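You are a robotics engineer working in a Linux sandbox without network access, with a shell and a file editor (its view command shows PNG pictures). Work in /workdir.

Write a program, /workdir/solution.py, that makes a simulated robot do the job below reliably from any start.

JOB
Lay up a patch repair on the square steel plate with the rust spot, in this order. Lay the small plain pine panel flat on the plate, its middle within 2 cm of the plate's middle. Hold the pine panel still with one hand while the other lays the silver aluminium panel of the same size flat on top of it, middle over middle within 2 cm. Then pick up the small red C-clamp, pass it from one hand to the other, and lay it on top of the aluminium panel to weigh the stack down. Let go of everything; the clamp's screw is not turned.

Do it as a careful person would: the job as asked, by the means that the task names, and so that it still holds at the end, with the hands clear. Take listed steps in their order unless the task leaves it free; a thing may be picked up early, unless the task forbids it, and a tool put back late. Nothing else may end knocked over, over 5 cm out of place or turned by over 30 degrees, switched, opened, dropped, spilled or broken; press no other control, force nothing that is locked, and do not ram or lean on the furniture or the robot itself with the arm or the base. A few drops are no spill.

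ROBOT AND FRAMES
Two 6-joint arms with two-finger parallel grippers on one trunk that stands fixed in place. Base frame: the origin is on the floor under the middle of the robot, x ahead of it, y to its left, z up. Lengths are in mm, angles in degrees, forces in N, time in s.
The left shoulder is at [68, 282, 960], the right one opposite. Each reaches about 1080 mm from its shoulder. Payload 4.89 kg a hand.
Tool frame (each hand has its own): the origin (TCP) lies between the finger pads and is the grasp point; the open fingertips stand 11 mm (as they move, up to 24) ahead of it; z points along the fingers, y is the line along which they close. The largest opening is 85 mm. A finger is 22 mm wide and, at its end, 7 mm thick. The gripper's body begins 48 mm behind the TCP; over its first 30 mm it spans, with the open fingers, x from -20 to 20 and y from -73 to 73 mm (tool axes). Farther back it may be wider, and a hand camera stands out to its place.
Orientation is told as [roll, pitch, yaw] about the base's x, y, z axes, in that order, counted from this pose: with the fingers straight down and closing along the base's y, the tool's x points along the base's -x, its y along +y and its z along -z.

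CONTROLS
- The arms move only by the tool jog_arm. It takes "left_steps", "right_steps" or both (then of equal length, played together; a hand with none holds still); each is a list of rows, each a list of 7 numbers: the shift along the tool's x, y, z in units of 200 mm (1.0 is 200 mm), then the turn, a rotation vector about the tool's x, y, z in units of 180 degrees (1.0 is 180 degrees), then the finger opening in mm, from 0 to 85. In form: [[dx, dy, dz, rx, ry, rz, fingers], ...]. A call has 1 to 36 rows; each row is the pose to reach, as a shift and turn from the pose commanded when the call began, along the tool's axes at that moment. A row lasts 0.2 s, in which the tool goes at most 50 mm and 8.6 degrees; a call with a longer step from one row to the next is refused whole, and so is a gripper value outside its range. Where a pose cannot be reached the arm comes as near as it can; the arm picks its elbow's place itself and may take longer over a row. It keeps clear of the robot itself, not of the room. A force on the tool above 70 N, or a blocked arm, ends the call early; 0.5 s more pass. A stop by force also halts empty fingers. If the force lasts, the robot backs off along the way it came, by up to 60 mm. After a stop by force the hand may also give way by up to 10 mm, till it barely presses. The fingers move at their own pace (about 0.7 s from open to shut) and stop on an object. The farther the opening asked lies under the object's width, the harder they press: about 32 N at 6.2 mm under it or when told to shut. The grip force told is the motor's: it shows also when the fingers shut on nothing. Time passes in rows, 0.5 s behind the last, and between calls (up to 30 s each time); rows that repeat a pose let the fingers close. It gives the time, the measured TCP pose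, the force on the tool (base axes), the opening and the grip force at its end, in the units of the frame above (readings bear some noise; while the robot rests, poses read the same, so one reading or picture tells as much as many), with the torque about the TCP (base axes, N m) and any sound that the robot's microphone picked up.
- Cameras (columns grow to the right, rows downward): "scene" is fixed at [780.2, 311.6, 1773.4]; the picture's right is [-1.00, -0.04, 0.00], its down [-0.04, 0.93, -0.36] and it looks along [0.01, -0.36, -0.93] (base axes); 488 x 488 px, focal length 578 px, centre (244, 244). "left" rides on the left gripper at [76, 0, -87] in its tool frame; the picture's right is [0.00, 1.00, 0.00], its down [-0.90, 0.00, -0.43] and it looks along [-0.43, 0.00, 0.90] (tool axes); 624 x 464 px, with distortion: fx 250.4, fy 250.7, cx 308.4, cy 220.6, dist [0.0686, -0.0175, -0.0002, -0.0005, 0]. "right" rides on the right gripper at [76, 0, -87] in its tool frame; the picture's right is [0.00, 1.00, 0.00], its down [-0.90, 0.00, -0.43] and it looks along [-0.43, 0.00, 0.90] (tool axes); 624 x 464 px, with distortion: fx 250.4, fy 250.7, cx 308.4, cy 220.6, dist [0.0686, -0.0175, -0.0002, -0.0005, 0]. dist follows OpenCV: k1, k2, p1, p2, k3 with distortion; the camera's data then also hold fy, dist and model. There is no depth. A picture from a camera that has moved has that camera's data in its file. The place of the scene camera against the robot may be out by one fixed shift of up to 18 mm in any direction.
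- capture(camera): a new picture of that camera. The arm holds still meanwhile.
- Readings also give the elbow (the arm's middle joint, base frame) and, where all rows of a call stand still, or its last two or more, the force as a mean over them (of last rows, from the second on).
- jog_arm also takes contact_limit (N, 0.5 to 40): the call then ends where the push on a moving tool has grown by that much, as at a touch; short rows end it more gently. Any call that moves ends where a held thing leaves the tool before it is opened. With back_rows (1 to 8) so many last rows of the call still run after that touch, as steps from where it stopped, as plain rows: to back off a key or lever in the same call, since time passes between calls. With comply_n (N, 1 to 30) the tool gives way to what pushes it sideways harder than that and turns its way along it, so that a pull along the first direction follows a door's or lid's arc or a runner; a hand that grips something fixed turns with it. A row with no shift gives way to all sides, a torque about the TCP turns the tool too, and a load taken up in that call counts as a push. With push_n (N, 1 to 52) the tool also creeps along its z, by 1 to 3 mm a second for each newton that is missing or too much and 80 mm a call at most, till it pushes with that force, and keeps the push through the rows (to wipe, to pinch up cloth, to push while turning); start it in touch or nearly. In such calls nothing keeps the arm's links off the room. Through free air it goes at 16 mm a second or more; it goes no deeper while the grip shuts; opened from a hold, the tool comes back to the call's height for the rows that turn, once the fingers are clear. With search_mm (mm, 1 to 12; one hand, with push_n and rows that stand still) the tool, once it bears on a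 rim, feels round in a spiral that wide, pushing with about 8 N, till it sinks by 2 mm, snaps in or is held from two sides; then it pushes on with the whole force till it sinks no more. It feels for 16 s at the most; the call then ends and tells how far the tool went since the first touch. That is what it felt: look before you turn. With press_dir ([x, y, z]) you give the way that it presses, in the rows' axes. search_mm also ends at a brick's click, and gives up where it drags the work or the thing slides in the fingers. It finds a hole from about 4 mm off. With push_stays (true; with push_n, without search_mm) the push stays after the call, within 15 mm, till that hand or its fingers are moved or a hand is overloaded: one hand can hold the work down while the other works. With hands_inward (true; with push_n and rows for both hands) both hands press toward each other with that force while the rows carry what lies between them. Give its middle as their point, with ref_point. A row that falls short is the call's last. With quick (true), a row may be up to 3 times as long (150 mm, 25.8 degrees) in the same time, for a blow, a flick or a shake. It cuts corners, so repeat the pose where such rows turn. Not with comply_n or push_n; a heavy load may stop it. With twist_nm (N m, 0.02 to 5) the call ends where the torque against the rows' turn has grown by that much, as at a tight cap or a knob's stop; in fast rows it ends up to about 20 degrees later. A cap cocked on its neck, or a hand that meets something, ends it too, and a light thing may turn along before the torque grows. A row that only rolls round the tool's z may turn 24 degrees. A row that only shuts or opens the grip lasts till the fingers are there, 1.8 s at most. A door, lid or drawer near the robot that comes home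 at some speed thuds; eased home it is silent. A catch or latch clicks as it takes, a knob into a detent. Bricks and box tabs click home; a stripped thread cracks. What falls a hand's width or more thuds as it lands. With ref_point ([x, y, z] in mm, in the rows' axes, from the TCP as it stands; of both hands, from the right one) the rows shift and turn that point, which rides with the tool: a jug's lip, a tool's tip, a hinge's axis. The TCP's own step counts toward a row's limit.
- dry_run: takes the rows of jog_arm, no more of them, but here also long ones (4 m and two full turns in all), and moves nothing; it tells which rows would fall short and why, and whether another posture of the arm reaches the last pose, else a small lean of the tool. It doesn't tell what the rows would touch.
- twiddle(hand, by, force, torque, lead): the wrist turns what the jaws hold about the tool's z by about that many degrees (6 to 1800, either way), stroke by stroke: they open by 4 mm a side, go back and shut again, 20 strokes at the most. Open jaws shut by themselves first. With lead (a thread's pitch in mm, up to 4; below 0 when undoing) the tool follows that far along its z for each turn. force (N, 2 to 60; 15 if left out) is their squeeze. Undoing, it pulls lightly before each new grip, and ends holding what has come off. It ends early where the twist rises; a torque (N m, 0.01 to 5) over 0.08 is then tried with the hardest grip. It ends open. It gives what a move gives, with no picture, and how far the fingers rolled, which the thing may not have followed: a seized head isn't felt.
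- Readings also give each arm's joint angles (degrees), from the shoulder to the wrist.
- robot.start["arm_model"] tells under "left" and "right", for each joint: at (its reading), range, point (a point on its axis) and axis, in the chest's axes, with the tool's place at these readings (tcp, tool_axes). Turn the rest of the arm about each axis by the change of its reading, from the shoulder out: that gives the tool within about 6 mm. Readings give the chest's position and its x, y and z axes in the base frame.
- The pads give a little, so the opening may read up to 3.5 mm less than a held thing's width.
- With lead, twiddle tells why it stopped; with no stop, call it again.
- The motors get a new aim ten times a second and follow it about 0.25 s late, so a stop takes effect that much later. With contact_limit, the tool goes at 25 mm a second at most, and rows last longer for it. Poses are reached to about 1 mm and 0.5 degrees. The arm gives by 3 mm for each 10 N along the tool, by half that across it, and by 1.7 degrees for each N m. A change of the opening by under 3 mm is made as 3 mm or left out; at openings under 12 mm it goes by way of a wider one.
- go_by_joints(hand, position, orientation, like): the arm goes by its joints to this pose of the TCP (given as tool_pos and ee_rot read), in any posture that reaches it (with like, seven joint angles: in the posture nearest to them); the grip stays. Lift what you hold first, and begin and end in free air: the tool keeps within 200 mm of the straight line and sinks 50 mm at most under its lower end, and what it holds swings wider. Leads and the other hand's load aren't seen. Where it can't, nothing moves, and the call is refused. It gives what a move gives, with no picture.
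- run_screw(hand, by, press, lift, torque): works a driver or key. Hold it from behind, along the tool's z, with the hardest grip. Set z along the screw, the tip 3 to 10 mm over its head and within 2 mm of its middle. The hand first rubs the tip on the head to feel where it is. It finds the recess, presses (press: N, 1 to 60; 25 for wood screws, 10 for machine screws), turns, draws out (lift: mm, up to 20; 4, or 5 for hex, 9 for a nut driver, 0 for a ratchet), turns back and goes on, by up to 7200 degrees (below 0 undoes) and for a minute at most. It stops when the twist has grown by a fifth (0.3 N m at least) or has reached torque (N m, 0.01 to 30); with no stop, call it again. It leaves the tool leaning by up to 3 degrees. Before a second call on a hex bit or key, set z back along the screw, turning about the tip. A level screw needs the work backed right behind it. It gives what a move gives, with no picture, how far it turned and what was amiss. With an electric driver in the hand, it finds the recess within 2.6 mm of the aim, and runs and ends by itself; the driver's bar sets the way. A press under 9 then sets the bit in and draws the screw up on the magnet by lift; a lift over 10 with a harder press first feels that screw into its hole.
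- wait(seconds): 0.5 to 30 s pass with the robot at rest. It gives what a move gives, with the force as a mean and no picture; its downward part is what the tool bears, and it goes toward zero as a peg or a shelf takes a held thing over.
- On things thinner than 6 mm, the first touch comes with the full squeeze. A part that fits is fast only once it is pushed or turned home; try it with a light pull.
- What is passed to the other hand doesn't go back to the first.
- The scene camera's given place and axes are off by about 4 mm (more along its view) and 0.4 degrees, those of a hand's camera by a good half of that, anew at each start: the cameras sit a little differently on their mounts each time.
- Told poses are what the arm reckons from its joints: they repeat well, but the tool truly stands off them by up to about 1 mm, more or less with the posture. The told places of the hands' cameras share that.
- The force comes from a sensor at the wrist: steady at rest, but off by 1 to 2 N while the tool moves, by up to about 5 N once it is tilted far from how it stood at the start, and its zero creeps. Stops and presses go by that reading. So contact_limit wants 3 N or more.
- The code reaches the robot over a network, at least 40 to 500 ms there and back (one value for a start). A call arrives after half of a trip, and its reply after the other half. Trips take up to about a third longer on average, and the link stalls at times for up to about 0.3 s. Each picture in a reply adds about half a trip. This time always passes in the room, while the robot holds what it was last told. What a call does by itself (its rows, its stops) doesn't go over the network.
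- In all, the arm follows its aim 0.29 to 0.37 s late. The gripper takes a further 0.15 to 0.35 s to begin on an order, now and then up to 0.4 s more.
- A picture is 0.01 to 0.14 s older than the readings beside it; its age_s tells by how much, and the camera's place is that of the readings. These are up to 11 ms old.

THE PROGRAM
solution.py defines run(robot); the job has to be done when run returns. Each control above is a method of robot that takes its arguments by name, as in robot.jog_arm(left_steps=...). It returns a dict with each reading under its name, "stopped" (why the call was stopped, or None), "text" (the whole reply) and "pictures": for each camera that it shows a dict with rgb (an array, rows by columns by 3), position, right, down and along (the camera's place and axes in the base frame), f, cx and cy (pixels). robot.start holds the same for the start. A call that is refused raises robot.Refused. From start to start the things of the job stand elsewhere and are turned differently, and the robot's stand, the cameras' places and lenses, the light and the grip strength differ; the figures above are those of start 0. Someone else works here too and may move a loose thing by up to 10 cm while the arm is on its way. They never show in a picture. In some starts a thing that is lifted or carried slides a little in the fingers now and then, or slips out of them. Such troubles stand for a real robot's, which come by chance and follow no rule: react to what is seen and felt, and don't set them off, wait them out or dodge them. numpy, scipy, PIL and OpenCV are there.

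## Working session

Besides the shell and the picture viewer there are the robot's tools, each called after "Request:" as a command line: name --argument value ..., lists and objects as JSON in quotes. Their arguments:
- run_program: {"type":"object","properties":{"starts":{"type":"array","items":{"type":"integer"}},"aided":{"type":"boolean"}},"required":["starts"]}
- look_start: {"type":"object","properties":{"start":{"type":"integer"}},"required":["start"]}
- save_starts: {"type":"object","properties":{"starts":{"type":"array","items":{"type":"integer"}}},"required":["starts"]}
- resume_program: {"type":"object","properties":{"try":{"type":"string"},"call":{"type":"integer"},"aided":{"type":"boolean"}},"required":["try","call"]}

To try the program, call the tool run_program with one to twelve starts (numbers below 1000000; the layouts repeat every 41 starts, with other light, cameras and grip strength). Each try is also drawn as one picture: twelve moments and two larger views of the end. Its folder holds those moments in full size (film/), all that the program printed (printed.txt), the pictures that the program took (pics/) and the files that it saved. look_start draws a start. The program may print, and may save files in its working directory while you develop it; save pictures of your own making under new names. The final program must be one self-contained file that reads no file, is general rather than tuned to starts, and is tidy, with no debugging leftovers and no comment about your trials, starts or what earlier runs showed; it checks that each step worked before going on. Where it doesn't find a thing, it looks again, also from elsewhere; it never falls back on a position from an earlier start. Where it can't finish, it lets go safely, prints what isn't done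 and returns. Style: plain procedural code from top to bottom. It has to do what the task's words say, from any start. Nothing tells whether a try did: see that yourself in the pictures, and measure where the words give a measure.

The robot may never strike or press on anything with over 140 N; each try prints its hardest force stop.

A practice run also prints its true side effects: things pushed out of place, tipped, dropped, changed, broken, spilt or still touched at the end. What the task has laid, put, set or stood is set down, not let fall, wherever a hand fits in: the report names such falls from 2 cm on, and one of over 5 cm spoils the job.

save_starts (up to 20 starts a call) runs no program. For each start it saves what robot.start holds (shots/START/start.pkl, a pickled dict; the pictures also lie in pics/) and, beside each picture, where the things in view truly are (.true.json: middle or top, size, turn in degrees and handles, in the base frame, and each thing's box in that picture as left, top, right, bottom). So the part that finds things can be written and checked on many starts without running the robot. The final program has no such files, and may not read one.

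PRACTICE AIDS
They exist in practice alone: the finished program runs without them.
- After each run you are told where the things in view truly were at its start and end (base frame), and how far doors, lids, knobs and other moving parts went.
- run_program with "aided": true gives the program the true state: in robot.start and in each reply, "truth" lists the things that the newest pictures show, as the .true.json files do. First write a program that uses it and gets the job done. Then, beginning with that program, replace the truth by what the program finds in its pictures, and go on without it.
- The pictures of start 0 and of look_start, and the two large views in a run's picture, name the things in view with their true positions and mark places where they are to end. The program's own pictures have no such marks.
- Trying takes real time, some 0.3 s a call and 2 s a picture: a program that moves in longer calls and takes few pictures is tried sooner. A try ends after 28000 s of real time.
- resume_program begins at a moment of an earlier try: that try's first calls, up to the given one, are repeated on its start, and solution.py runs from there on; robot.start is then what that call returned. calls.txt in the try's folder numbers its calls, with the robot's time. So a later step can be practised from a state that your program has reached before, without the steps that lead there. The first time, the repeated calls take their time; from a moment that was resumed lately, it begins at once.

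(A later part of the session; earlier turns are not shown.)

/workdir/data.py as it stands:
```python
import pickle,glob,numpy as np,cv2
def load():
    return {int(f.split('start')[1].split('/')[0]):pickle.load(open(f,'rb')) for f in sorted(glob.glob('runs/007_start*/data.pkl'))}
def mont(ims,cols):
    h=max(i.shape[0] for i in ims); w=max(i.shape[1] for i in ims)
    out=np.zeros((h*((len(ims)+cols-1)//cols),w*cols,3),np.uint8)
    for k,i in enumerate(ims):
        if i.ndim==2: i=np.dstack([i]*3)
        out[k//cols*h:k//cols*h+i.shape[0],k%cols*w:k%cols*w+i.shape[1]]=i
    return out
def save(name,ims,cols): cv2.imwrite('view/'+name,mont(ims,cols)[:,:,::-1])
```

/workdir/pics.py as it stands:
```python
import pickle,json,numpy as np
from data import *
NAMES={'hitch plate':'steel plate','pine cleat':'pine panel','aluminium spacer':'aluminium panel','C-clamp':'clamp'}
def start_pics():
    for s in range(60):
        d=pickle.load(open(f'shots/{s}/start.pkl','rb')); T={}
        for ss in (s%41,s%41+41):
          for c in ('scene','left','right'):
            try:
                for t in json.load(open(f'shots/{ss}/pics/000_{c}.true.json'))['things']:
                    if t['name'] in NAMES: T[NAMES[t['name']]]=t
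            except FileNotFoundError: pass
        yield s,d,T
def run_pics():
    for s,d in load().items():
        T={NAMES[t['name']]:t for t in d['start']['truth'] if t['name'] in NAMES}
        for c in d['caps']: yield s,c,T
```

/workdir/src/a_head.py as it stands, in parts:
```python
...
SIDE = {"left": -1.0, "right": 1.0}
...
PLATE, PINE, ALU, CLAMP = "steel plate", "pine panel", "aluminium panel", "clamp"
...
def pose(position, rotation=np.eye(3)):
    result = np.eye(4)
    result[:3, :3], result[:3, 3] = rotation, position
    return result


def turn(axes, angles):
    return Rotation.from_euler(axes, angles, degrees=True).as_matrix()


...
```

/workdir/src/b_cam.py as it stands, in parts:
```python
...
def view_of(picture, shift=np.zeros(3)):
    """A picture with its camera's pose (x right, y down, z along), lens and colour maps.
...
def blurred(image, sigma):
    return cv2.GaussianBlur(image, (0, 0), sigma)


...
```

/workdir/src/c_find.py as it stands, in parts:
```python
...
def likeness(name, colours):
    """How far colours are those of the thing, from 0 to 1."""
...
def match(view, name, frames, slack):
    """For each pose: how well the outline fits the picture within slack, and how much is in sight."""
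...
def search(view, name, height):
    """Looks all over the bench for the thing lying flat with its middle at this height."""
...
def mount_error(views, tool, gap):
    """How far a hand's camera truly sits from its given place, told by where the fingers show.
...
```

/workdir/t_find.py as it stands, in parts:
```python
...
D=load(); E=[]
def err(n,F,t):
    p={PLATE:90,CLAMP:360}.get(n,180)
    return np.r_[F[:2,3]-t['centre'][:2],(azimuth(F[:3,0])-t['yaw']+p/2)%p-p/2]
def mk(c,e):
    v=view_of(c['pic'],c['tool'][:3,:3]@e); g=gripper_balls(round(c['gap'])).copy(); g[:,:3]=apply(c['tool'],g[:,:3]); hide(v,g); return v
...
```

View /workdir/view/b.png

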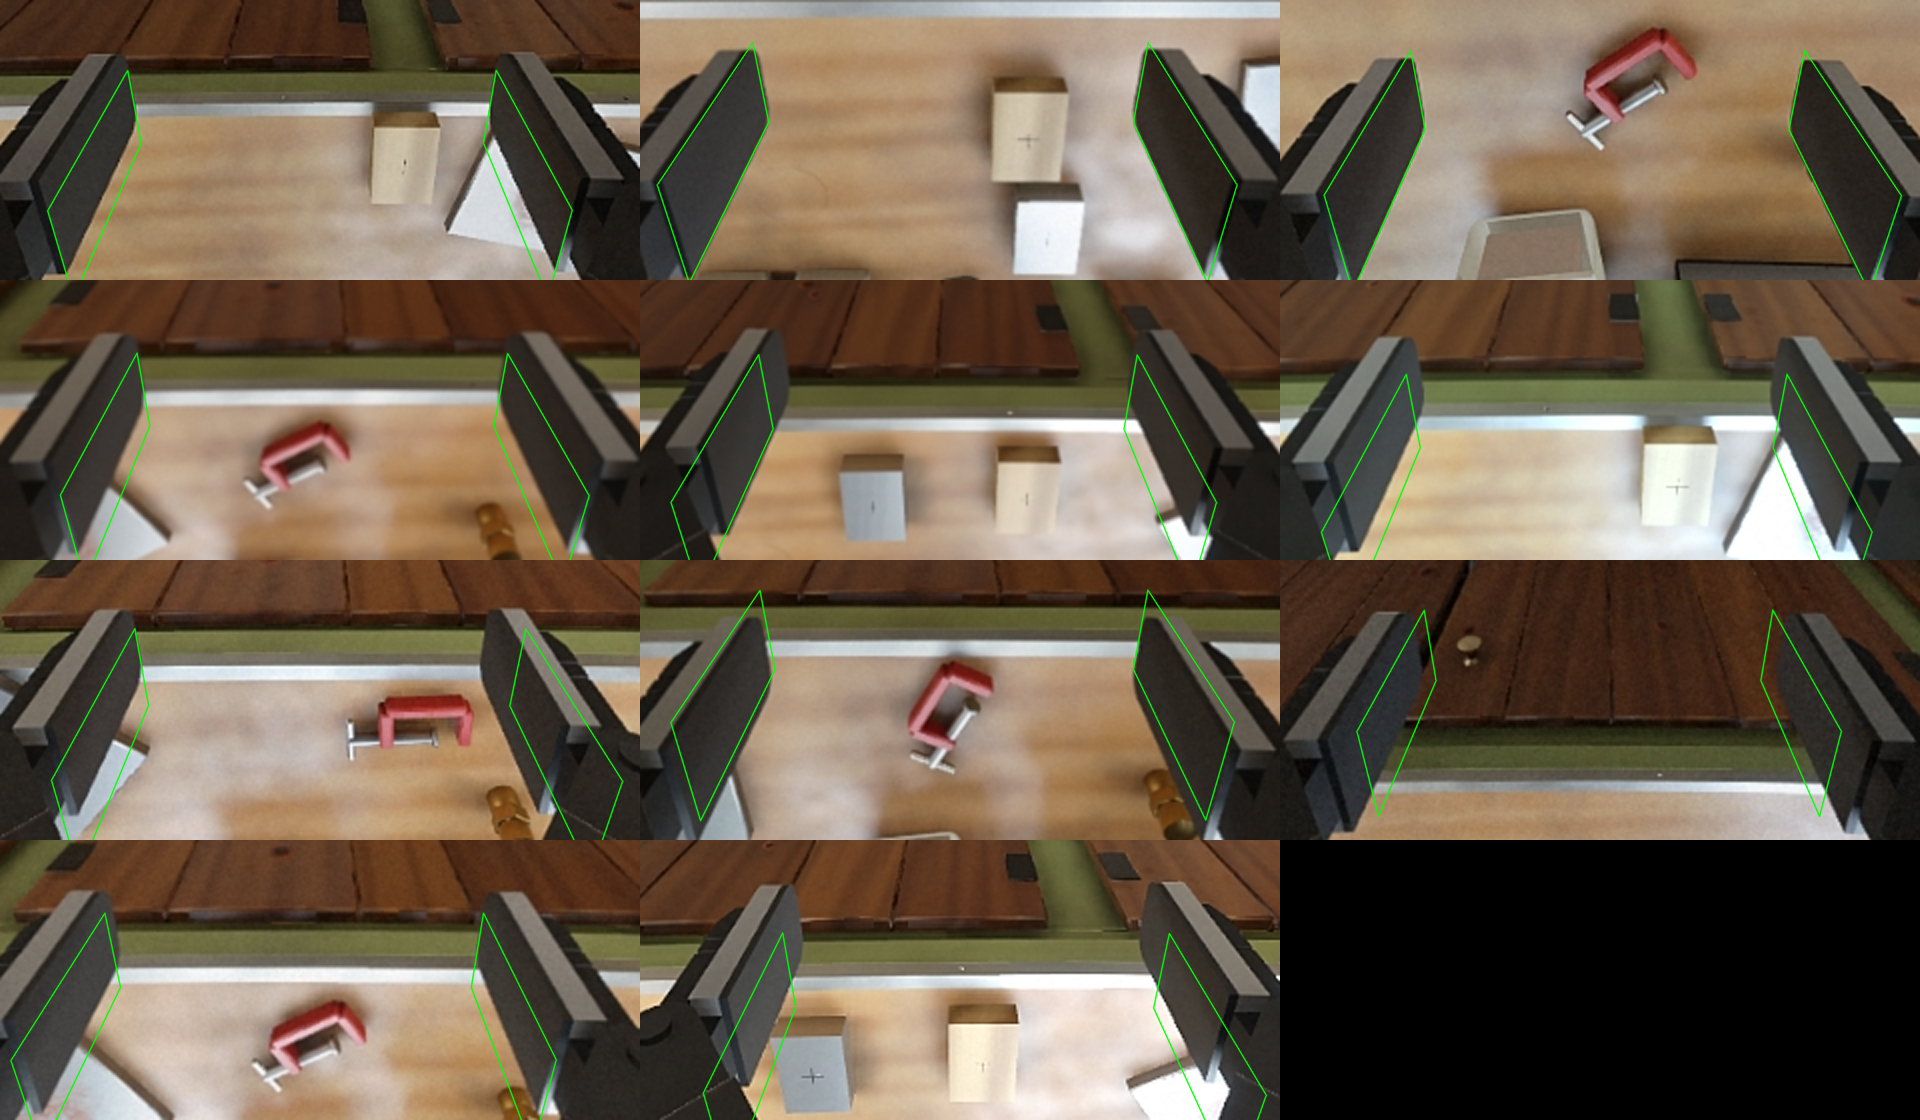

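```bash
cd /workdir
cat > t_search.py <<'E'
from t_find import *
import sys
np.set_printoptions(precision=1,suppress=True,linewidth=170)
H={PLATE:816,PINE:820,ALU:820,CLAMP:818}; R={}
def do(tag,v,T,tol):
    for n,t in T.items():
        t0=time.time(); q,F=search(v,n,H[n]); dt=time.time()-t0
        vis=match(v,n,pose(t['centre'],turn('z',t['yaw']))[None],2)[1][0]
        e=err(n,F,t) if F is not None else np.full(3,999)
        ok=norm(e[:2])<tol and abs(e[2])<6
        R.setdefault((tag[0],n),[]).append((ok,q,vis,dt,*e))
        if (not ok and (vis>.8 or q>.25)) or (ok and q<.3): print(tag,n,'q %.2f vis %.2f'%(q,vis),e)
if sys.argv[1]=='scene':
  for s,st,T in start_pics(): do(('scene',s),view_of(st['pictures']['scene']),T,32)
else:
  for s,d in D.items():
    T={NAMES[t['name']]:t for t in d['start']['truth'] if t['name'] in NAMES}
    M={h:mount_error([view_of(d['start']['pictures'][h])],pose(d['start'][h+'_tool_pos'],np.diag([-1.,1,-1])),85.2)*(s!=0) for h in SIDE}
    for k,c in enumerate(d['caps']): do((c['tag'][:4],s,k),mk(c,M[c['hand']]),T,10)
for k,a in R.items():
    a=np.array(a); g=a[:,0]>0
    print(k,g.sum(),'of',(a[:,2]>.8).sum(),'good q',np.percentile(a[g,1],[0,10,50])*100,'bad q max %.2f'%a[~g,1].max(initial=0),'dt %.2f'%a[:,3].mean(),'err',a[g,4:].mean(0),a[g,4:].std(0))
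E
(python3 t_search.py scene > /tmp/o1 2>&1 &  python3 t_search.py hand > /tmp/o2 2>&1; wait); cat /tmp/o1 /tmp/o2
```

```text
('scene', 7) pine panel q 0.75 vis 1.00 [-4.9 -6.4  6.2]
('scene', 23) aluminium panel q 0.80 vis 1.00 [287.4 750.9  89.6]
('scene', 26) pine panel q 0.53 vis 1.00 [22.3  8.6 83.8]
('scene', 49) steel plate q 0.75 vis 1.00 [180.4 201.  -44.4]
('scene', 'pine panel') 58 of 60 good q [68.1 74.1 78.6] bad q max 0.75 dt 0.18 err [-0.8 -0.8  0. ] [6.1 7.1 0.3]
('scene', 'steel plate') 59 of 60 good q [72.6 75.4 76.9] bad q max 0.75 dt 0.11 err [0.1 0.9 0. ] [6.  6.6 0.4]
('scene', 'aluminium panel') 59 of 60 good q [76.5 81.4 85.9] bad q max 0.80 dt 0.18 err [-0.8 -1.9  0. ] [6.1 6.8 0.3]
('scene', 'clamp') 60 of 60 good q [61.8 64.5 66.8] bad q max 0.00 dt 0.27 err [-1.8  3.5  0.2] [5.9 7.1 0.9]
('ster', 0, 1) pine panel q 0.70 vis 0.81 [260.   -4.9  71.9]
('ster', 0, 2) clamp q 0.39 vis 0.56 [ 1.9 19.4 89.2]
('ster', 0, 3) pine panel q 0.69 vis 1.00 [281.  -28.5  13.8]
('ster', 0, 3) clamp q 0.32 vis 0.06 [ 286.3 -691.6  -65.8]
('look', 0, 4) pine panel q 0.57 vis 0.55 [163.6 501.1 -89.4]
('look', 0, 6) pine panel q 0.29 vis 0.00 [256.8 -88.8  -0.5]
('look', 0, 6) steel plate q 0.43 vis 0.00 [402.2 444.5  42.6]
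('look', 0, 6) clamp q 0.27 vis 0.00 [ 438.3 -410.4 -157.1]
('hove', 0, 7) pine panel q 0.30 vis 0.00 [256.2 -15.9  71.2]
('hove', 0, 8) pine panel q 0.69 vis 1.00 [239.4 -31.8 -88.8]
('look', 0, 9) pine panel q 0.50 vis 0.00 [113.  331.6 -83. ]
('look', 0, 9) aluminium panel q 0.56 vis 0.02 [-252.7  107.3   77.4]
('ster', 11, 0) aluminium panel q 0.61 vis 0.00 [352.9 675.1  28.8]
('ster', 11, 1) aluminium panel q 0.50 vis 0.00 [237.4 294.2  57.8]
('ster', 11, 2) pine panel q 0.50 vis 0.54 [ 539.6 -380.2   -3.9]
('ster', 11, 2) clamp q 0.31 vis 0.00 [ 361.1 -816.9  -39.6]
('ster', 11, 3) pine panel q 0.62 vis 0.25 [ 276.1 -197.7   19.9]
('ster', 11, 3) clamp q 0.30 vis 0.00 [ 360.  -807.1  -36.2]
('look', 11, 4) pine panel q 0.30 vis 0.00 [ 562.5 -146.2   81.1]
('look', 11, 4) aluminium panel q 0.46 vis 0.00 [304.7 249.   60.4]
('look', 11, 4) clamp q 0.34 vis 0.00 [ 456.4 -420.6 -142.4]
('look', 11, 5) aluminium panel q 0.49 vis 0.00 [234.2 290.6  59.2]
('look', 11, 6) pine panel q 0.45 vis 0.00 [ 272.1 -186.8  -90. ]
('look', 11, 6) clamp q 0.28 vis 0.00 [ 355.2 -824.4   24.6]
('hove', 11, 7) pine panel q 0.64 vis 0.00 [ 434.9 -269.5  -72.5]
('hove', 11, 7) steel plate q 0.43 vis 1.00 [-7.8 -6.8 -2. ]
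('hove', 11, 8) pine panel q 0.24 vis 1.00 [139.3 288.4 -86.9]
('hove', 11, 8) aluminium panel q 0.40 vis 0.00 [216.  292.1  61.9]
('look', 11, 9) steel plate q 0.39 vis 0.56 [-68.6 180.5  35.9]
('look', 11, 9) aluminium panel q 0.53 vis 0.00 [254.5 337.1  59.6]
('ster', 12, 0) pine panel q 0.62 vis 0.00 [149.  268.3  72.2]
('ster', 12, 0) steel plate q 0.41 vis 0.46 [284.7 394.  -21.9]
('ster', 12, 0) aluminium panel q 0.59 vis 0.00 [ 20.  197.6  25.6]
('ster', 12, 1) pine panel q 0.63 vis 0.00 [152.1 269.5  72.9]
('ster', 12, 1) steel plate q 0.45 vis 0.31 [285.2 373.7 -14.8]
('ster', 12, 1) aluminium panel q 0.63 vis 0.00 [ 43.2 190.3 -64.9]
('ster', 12, 2) pine panel q 0.66 vis 1.00 [158.6  51.2 -83. ]
('ster', 12, 3) pine panel q 0.51 vis 1.00 [376.7  54.1  10.2]
('ster', 12, 3) clamp q 0.29 vis 0.22 [ 385.7 -648.7 -134.4]
('look', 12, 4) pine panel q 0.57 vis 0.59 [153.4  31.4   0.4]
('look', 12, 4) clamp q 0.27 vis 0.00 [ 293.1 -626.2  -36. ]
('look', 12, 5) clamp q 0.31 vis 0.00 [ 346.6 -617.1  -32.5]
('look', 12, 6) clamp q 0.28 vis 0.00 [ 302.6 -738.6   59.2]
('hove', 12, 7) pine panel q 0.49 vis 1.00 [121.8 229.  -82.2]
('hove', 12, 7) steel plate q 0.35 vis 0.64 [394.4 462.9 -34.9]
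('hove', 12, 8) steel plate q 0.35 vis 0.27 [305.8 126.6  18.2]
('hove', 12, 8) aluminium panel q 0.49 vis 0.55 [ 464.3 -182.3  -84. ]
('hove', 12, 8) clamp q 0.29 vis 0.00 [ 314.4 -608.5  -33.8]
('look', 12, 9) pine panel q 0.52 vis 0.00 [ 53.4 787.   89.5]
('look', 12, 9) steel plate q 0.38 vis 0.39 [225.2 370.3  -6.8]
('look', 12, 9) aluminium panel q 0.64 vis 0.00 [-95.4 474.6  89.6]
('ster', 15, 0) pine panel q 0.49 vis 0.57 [ 274.4 -152.9   55.4]
('ster', 15, 0) aluminium panel q 0.53 vis 0.00 [291.9 299.7  26.2]
('ster', 15, 1) pine panel q 0.49 vis 0.55 [ 275.3 -151.2   53. ]
('ster', 15, 1) aluminium panel q 0.53 vis 0.00 [290.6 302.4  28.5]
('ster', 15, 2) pine panel q 0.35 vis 0.55 [ 287.8 -171.2  -84.9]
('ster', 15, 3) pine panel q 0.58 vis 0.55 [ 292.9 -187.9   15.6]
('look', 15, 4) pine panel q 0.31 vis 0.00 [564.3 126.1 -19. ]
('look', 15, 4) aluminium panel q 0.74 vis 0.00 [535.7 608.3  -4.9]
('look', 15, 5) aluminium panel q 0.49 vis 0.00 [318.4 225.8  18.4]
('look', 15, 6) pine panel q 0.53 vis 0.05 [ 287.  -185.6   81.6]
('look', 15, 6) steel plate q 0.35 vis 0.42 [ 16.7 -43.  -22.6]
('hove', 15, 7) pine panel q 0.61 vis 0.00 [ 235.8 -193.2   81.8]
('hove', 15, 7) steel plate q 0.40 vis 1.00 [-17.6 -11.4   2.9]
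('hove', 15, 7) clamp q 0.21 vis 0.88 [  1.9  -1.7 -45.2]
('hove', 15, 8) pine panel q 0.34 vis 1.00 [ 251.4 -180.2  -13.6]
('hove', 15, 8) aluminium panel q 0.49 vis 0.11 [317.7 587.7  28.4]
('hove', 15, 8) clamp q 0.28 vis 1.00 [ -4.3   2.5 -27.5]
('look', 15, 9) pine panel q 0.58 vis 0.00 [ 291.  -170.5  -88. ]
('look', 15, 9) aluminium panel q 0.49 vis 0.00 [245.8 253.5 -65.1]
('ster', 22, 0) pine panel q 0.51 vis 1.00 [-25.5  22.7 -85.6]
('ster', 22, 0) aluminium panel q 0.56 vis 0.38 [-35.6 240.2  -9.5]
('ster', 22, 1) pine panel q 0.60 vis 0.96 [ 58.9 100.6  66.6]
('ster', 22, 1) aluminium panel q 0.53 vis 0.00 [-35.3 242.4  -9.2]
('look', 22, 4) pine panel q 0.48 vis 0.54 [-2.9 17.9 -6.2]
('look', 22, 4) aluminium panel q 0.55 vis 0.00 [-29.6 235.7  -8. ]
('look', 22, 5) steel plate q 0.48 vis 0.00 [ 461.2 -498.2   10.9]
('look', 22, 5) aluminium panel q 0.44 vis 0.09 [ 383.3 -176.9   -9.5]
('look', 22, 5) clamp q 0.30 vis 0.55 [ 6.2 19.5 91.8]
('look', 22, 6) steel plate q 0.32 vis 0.32 [ 308.5 -131.5   14. ]
('hove', 22, 7) pine panel q 0.44 vis 1.00 [41.9 72.  80.5]
('hove', 22, 7) steel plate q 0.38 vis 0.00 [  39.2 -236.7    9.5]
('hove', 22, 7) clamp q 0.27 vis 0.53 [13.3 15.8 83.4]
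('hove', 22, 8) aluminium panel q 0.57 vis 0.30 [ 300.1 -301.6   11.5]
('hove', 22, 8) clamp q 0.31 vis 0.00 [ 248.4 -226.  -128.5]
('look', 22, 9) pine panel q 0.60 vis 0.21 [83.  98.8 89.9]
('look', 22, 9) steel plate q 0.38 vis 0.00 [307.3 256.6  17.1]
('look', 22, 9) aluminium panel q 0.45 vis 0.00 [269.1 572.4   4.9]
('ster', 26, 0) pine panel q 0.47 vis 0.00 [ 73.  583.  -86.4]
('ster', 26, 1) pine panel q 0.61 vis 0.00 [230.  282.1   1.1]
('ster', 26, 1) aluminium panel q 0.53 vis 0.50 [171.1 179.1 -86.9]
('look', 26, 4) pine panel q 0.41 vis 0.00 [255.5 237.9  -3.1]
('look', 26, 4) aluminium panel q 0.49 vis 0.00 [175.2 126.6 -86.2]
('look', 26, 4) clamp q 0.31 vis 0.00 [ 381.3 -341.3 -117.2]
('look', 26, 5) steel plate q 0.26 vis 0.32 [-162.  -100.6   -5. ]
('look', 26, 5) clamp q 0.34 vis 0.00 [ 275.8 -621.2   77.8]
('look', 26, 6) pine panel q 0.54 vis 0.12 [226.3  29.5  71.2]
('look', 26, 6) clamp q 0.21 vis 0.27 [-2.2 -3.2  0.6]
('hove', 26, 7) pine panel q 0.47 vis 0.00 [232.3 215.2  -3.1]
('hove', 26, 7) steel plate q 0.53 vis 1.00 [-8.8 -8.6  1.4]
('hove', 26, 8) steel plate q 0.45 vis 0.54 [-12.3 -11.5   2.2]
('hove', 26, 8) clamp q 0.26 vis 0.00 [ 241.3 -612.5   78.4]
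('look', 26, 9) pine panel q 0.34 vis 0.00 [388.  592.4  42. ]
('look', 26, 9) aluminium panel q 0.61 vis 0.09 [154.2 194.5   1.6]
('ster', 3, 0) pine panel q 0.44 vis 0.53 [129.7 664.5  86.5]
('ster', 3, 0) aluminium panel q 0.55 vis 0.00 [ 86.2 279.1 -77. ]
('ster', 3, 1) pine panel q 0.65 vis 0.14 [212.9  75.4  72.5]
('ster', 3, 1) aluminium panel q 0.56 vis 0.00 [ 83.3 279.5 -76.6]
('look', 3, 4) pine panel q 0.39 vis 0.00 [465.7 374.4   6.8]
('look', 3, 4) aluminium panel q 0.55 vis 0.00 [436.8 810.6  45.9]
('look', 3, 5) clamp q 0.28 vis 0.00 [ 295.1 -552.5   15.1]
('hove', 3, 7) pine panel q 0.64 vis 1.00 [392.6 -16.   85. ]
('hove', 3, 8) clamp q 0.26 vis 0.00 [ 496.9 -228.8  -70.8]
('look', 3, 9) pine panel q 0.42 vis 0.61 [-3.  38.1  1.2]
('look', 3, 9) aluminium panel q 0.63 vis 0.00 [-72.2 410.5 -89.6]
('ster', 34, 0) pine panel q 0.34 vis 0.00 [ 95.9 713.4  89.5]
('ster', 34, 0) aluminium panel q 0.51 vis 0.00 [226.9 281.4  13.5]
('ster', 34, 1) pine panel q 0.38 vis 0.00 [ 95.  716.6  85.2]
('ster', 34, 1) aluminium panel q 0.53 vis 0.00 [225.7 283.   14.9]
('look', 34, 4) pine panel q 0.52 vis 0.00 [221.6 165.6  -5. ]
('look', 34, 4) aluminium panel q 0.79 vis 0.00 [510.5 592.7  -4.2]
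('look', 34, 5) steel plate q 0.37 vis 0.47 [-291.2 -280.9  -13.2]
('look', 34, 5) clamp q 0.29 vis 0.00 [ 339.7 -705.6   34.8]
('look', 34, 6) steel plate q 0.34 vis 0.44 [-289.  -202.7  -11.4]
('look', 34, 6) clamp q 0.27 vis 0.06 [ 218.2 -577.2   41.5]
('hove', 34, 7) steel plate q 0.51 vis 1.00 [-10.7  -8.4   0.9]
('hove', 34, 7) clamp q 0.28 vis 0.00 [ 137.2 -723.2 -101. ]
('hove', 34, 8) steel plate q 0.58 vis 0.91 [ -7.6 -10.4   0.5]
('hove', 34, 8) clamp q 0.33 vis 0.00 [ 262.5 -597.4  100.4]
('look', 34, 9) pine panel q 0.26 vis 0.00 [-57.2 367.8  80.5]
('look', 34, 9) aluminium panel q 0.49 vis 0.00 [299.1 230.9 -77.2]
('ster', 38, 0) pine panel q 0.60 vis 0.00 [182.  231.7  68.8]
('ster', 38, 0) aluminium panel q 0.58 vis 0.00 [-19.9 389.   42.9]
('ster', 38, 1) pine panel q 0.42 vis 0.00 [437.6 -38.1  13.6]
('ster', 38, 1) aluminium panel q 0.56 vis 0.00 [-20.4 389.   43.8]
('ster', 38, 2) clamp q 0.33 vis 0.00 [ 240.5 -793.8 -175.8]
('ster', 38, 3) clamp q 0.30 vis 0.00 [ 241.5 -789.9 -173.5]
('look', 38, 4) pine panel q 0.45 vis 0.00 [413.3 602.1  30.1]
('look', 38, 4) aluminium panel q 0.57 vis 0.00 [-17.  387.2  41.1]
('look', 38, 5) clamp q 0.30 vis 0.00 [ 301.4 -783.5 -174.6]
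('look', 38, 6) steel plate q 0.34 vis 0.00 [ 383.5 -467.1  -37.6]
('look', 38, 6) clamp q 0.35 vis 0.00 [ 307. -776.   98.]
('hove', 38, 7) pine panel q 0.60 vis 0.57 [ 233.3 -278.8  -33.8]
('hove', 38, 7) steel plate q 0.40 vis 0.00 [259.7 -81.9 -42.5]
('hove', 38, 7) clamp q 0.27 vis 0.00 [  208.2 -1008.9   154.5]
('hove', 38, 8) steel plate q 0.31 vis 0.00 [215.6 -22.1   2.1]
('look', 38, 9) pine panel q 0.42 vis 0.00 [100.3 791.9  78.8]
('look', 38, 9) steel plate q 0.46 vis 0.41 [221.7 171.5 -30.6]
('look', 38, 9) aluminium panel q 0.62 vis 0.00 [-10.8 485.8 -46.5]
('ster', 40, 0) aluminium panel q 0.49 vis 0.00 [138.8 281.3  -2.2]
('ster', 40, 1) aluminium panel q 0.56 vis 0.00 [ 383.8 -175.8  -40.6]
('ster', 40, 2) pine panel q 0.60 vis 1.00 [ 435.2 -330.   -13.2]
('look', 40, 4) aluminium panel q 0.48 vis 0.00 [142.8 278.2   0.9]
('look', 40, 4) clamp q 0.31 vis 0.00 [ 451.7 -307.1  133.6]
('look', 40, 5) aluminium panel q 0.48 vis 0.00 [138.1 277.4   1.5]
('look', 40, 6) pine panel q 0.47 vis 0.00 [ 396.3 -372.5   26.1]
('look', 40, 6) clamp q 0.34 vis 0.00 [ 462.8 -272.8  -98.8]
('hove', 40, 7) pine panel q 0.50 vis 0.00 [ 139.5 -169.7  -89.5]
('hove', 40, 7) steel plate q 0.33 vis 0.66 [10.5 -6.7  3. ]
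('hove', 40, 8) pine panel q 0.61 vis 1.00 [ 149.3 -141.6   89.9]
('hove', 40, 8) aluminium panel q 0.40 vis 0.14 [108.3 295.9  89.8]
('look', 40, 9) steel plate q 0.41 vis 1.00 [-19.9  93.8  16.4]
('look', 40, 9) aluminium panel q 0.59 vis 0.30 [371.  605.4  -2.5]
('ster', 5, 0) pine panel q 0.52 vis 1.00 [-19.7  17.6 -86.4]
('ster', 5, 0) aluminium panel q 0.58 vis 0.00 [232.2 308.7 -83.5]
('ster', 5, 1) pine panel q 0.65 vis 1.00 [146.6  30.9   4.8]
('ster', 5, 1) aluminium panel q 0.61 vis 0.00 [231.2 311.3 -83.1]
('ster', 5, 2) clamp q 0.27 vis 0.16 [ 226.8 -743.5  -94. ]
('ster', 5, 3) clamp q 0.29 vis 0.00 [ 226.5 -739.5  -92.3]
('look', 5, 4) pine panel q 0.48 vis 0.00 [148.2 -18.  -89.6]
('look', 5, 4) aluminium panel q 0.53 vis 0.00 [243.1 303.  -86.1]
('look', 5, 4) clamp q 0.25 vis 0.00 [ 373.3 -452.4   71.9]
('look', 5, 5) aluminium panel q 0.51 vis 0.00 [235.4 337.8 -88.2]
('look', 5, 6) pine panel q 0.62 vis 0.62 [140.7 -41.2  19.2]
('look', 5, 6) steel plate q 0.32 vis 0.07 [-308.8 -287.3   -2.9]
('look', 5, 6) clamp q 0.37 vis 0.00 [ 230.7 -727.5  -91.9]
('hove', 5, 7) pine panel q 0.62 vis 1.00 [ 84.2 -46.9 -89.4]
('hove', 5, 7) steel plate q 0.39 vis 1.00 [-283.  -287.9   -4.1]
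('hove', 5, 8) aluminium panel q 0.47 vis 0.00 [485.7 615.9  13.2]
('hove', 5, 8) clamp q 0.28 vis 0.00 [ 435.5 -437.9   85.4]
('look', 5, 9) pine panel q 0.35 vis 0.00 [ 48.8 563.5 -81.6]
('look', 5, 9) steel plate q 0.45 vis 0.34 [ 43.6 172.3   2.9]
('look', 5, 9) aluminium panel q 0.59 vis 0.00 [236.3 317.2 -88.2]
('ster', 50, 0) pine panel q 0.45 vis 0.67 [-11.2  52.9  12.5]
('ster', 50, 0) aluminium panel q 0.56 vis 0.00 [ 22.8 399.3 -12.6]
('ster', 50, 0) clamp q 0.31 vis 0.12 [ 535.7 -847.2 -109.1]
('ster', 50, 1) pine panel q 0.47 vis 0.30 [ 10.5  54.7 -41. ]
('ster', 50, 1) aluminium panel q 0.54 vis 0.00 [ 21.9 401.1 -11.6]
('ster', 50, 1) clamp q 0.30 vis 0.14 [ 536.9 -854.5 -110.4]
('ster', 50, 2) clamp q 0.34 vis 0.00 [ 389.9 -886.2  153.9]
('ster', 50, 3) clamp q 0.33 vis 0.00 [ 389.  -876.4  154.8]
('look', 50, 4) pine panel q 0.40 vis 0.36 [-3.6 38.4  1.2]
('look', 50, 4) aluminium panel q 0.54 vis 0.00 [ 69.4 323.2  77.2]
('look', 50, 5) aluminium panel q 0.60 vis 0.00 [ 72.4 310.9  78.8]
('look', 50, 6) steel plate q 0.32 vis 0.27 [ -59.2 -308.6   11.9]
('look', 50, 6) clamp q 0.30 vis 0.00 [ 328.2 -884.8   32.5]
('hove', 50, 7) pine panel q 0.72 vis 1.00 [ 182.3 -386.6  -33. ]
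('hove', 50, 7) steel plate q 0.35 vis 0.00 [ -39.3 -311.7   12.2]
('hove', 50, 7) clamp q 0.30 vis 0.00 [ 312.6 -966.5   29. ]
('hove', 50, 8) steel plate q 0.25 vis 0.09 [ 106.5 -140.9   11.9]
('hove', 50, 8) aluminium panel q 0.69 vis 0.25 [ 388.6 -318.3  -82.5]
('hove', 50, 8) clamp q 0.41 vis 0.00 [ 531.  -401.8   84.2]
('look', 50, 9) pine panel q 0.37 vis 0.00 [ 36.7 728.   83.2]
('look', 50, 9) steel plate q 0.26 vis 0.52 [218.9 150.5  20. ]
('look', 50, 9) aluminium panel q 0.40 vis 0.00 [ 75.3 380.9  76.6]
('ster', 'pine panel') 21 of 28 good q [64.8 71.1 77.7] bad q max 0.70 dt 0.19 err [0.2 0.  0.1] [1.2 1.1 0.3]
('ster', 'steel plate') 46 of 46 good q [63.8 66.2 71.7] bad q max 0.45 dt 0.11 err [-1.4  0.1 -0.1] [1.6 2.  0.5]
('ster', 'aluminium panel') 27 of 25 good q [70.3 74.3 87.7] bad q max 0.63 dt 0.18 err [0.  0.3 0. ] [1.2 1.1 0.3]
('ster', 'clamp') 35 of 34 good q [45.7 49.4 57.6] bad q max 0.39 dt 0.27 err [ 0.5 -0.3  0.4] [2.  2.2 1.5]
('look', 'pine panel') 20 of 18 good q [52.2 79.2 89. ] bad q max 0.62 dt 0.19 err [ 0.2 -0.2  0.1] [0.5 0.8 0.2]
('look', 'steel plate') 28 of 24 good q [38.1 58.4 67.7] bad q max 0.48 dt 0.12 err [-0.4 -1.  -0. ] [1.4 2.  0.8]
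('look', 'aluminium panel') 20 of 16 good q [75.7 79.7 94.8] bad q max 0.79 dt 0.19 err [ 0.4 -0.5  0.1] [0.9 1.  0.2]
('look', 'clamp') 20 of 18 good q [20.9 44.8 58.7] bad q max 0.37 dt 0.27 err [ 0.2 -0.1 -0. ] [1.2 1.5 1. ]
('hove', 'pine panel') 9 of 18 good q [67.4 69.  84.8] bad q max 0.72 dt 0.19 err [-0.5 -0.3 -0. ] [0.5 0.5 0.2]
('hove', 'steel plate') 7 of 12 good q [46.  49.4 57. ] bad q max 0.58 dt 0.11 err [-3.4 -1.7 -0.4] [3.  2.3 0.8]
('hove', 'aluminium panel') 17 of 16 good q [69.3 72.8 84.6] bad q max 0.69 dt 0.19 err [-0.4 -0.7  0.1] [1.1 1.4 0.3]
('hove', 'clamp') 1 of 3 good q [41.9 41.9 41.9] bad q max 0.41 dt 0.27 err [-0.5 -3.1 -1.8] [0. 0. 0.]
```

```bash
cd /workdir && cat > t_like.py <<'E'
from t_find import *
ims=[]
def show(v,n):
    a=likeness(n,blurred(v.colours,1)); return [v.rgb[:400],(a[:400]*255).astype(np.uint8),np.clip(128+v.colours[:400,:,2]*700,0,255).astype(np.uint8)]
for s,st,T in start_pics():
    if s in (7,26): ims+=show(view_of(st['pictures']['scene']),PINE)
for s,k in ((0,3),(12,2),(5,0)): ims+=show(view_of(D[s]['caps'][k]['pic']),PINE)
save('a.png',ims,3)
E
python3 t_like.py
```

```text
(no output)
```

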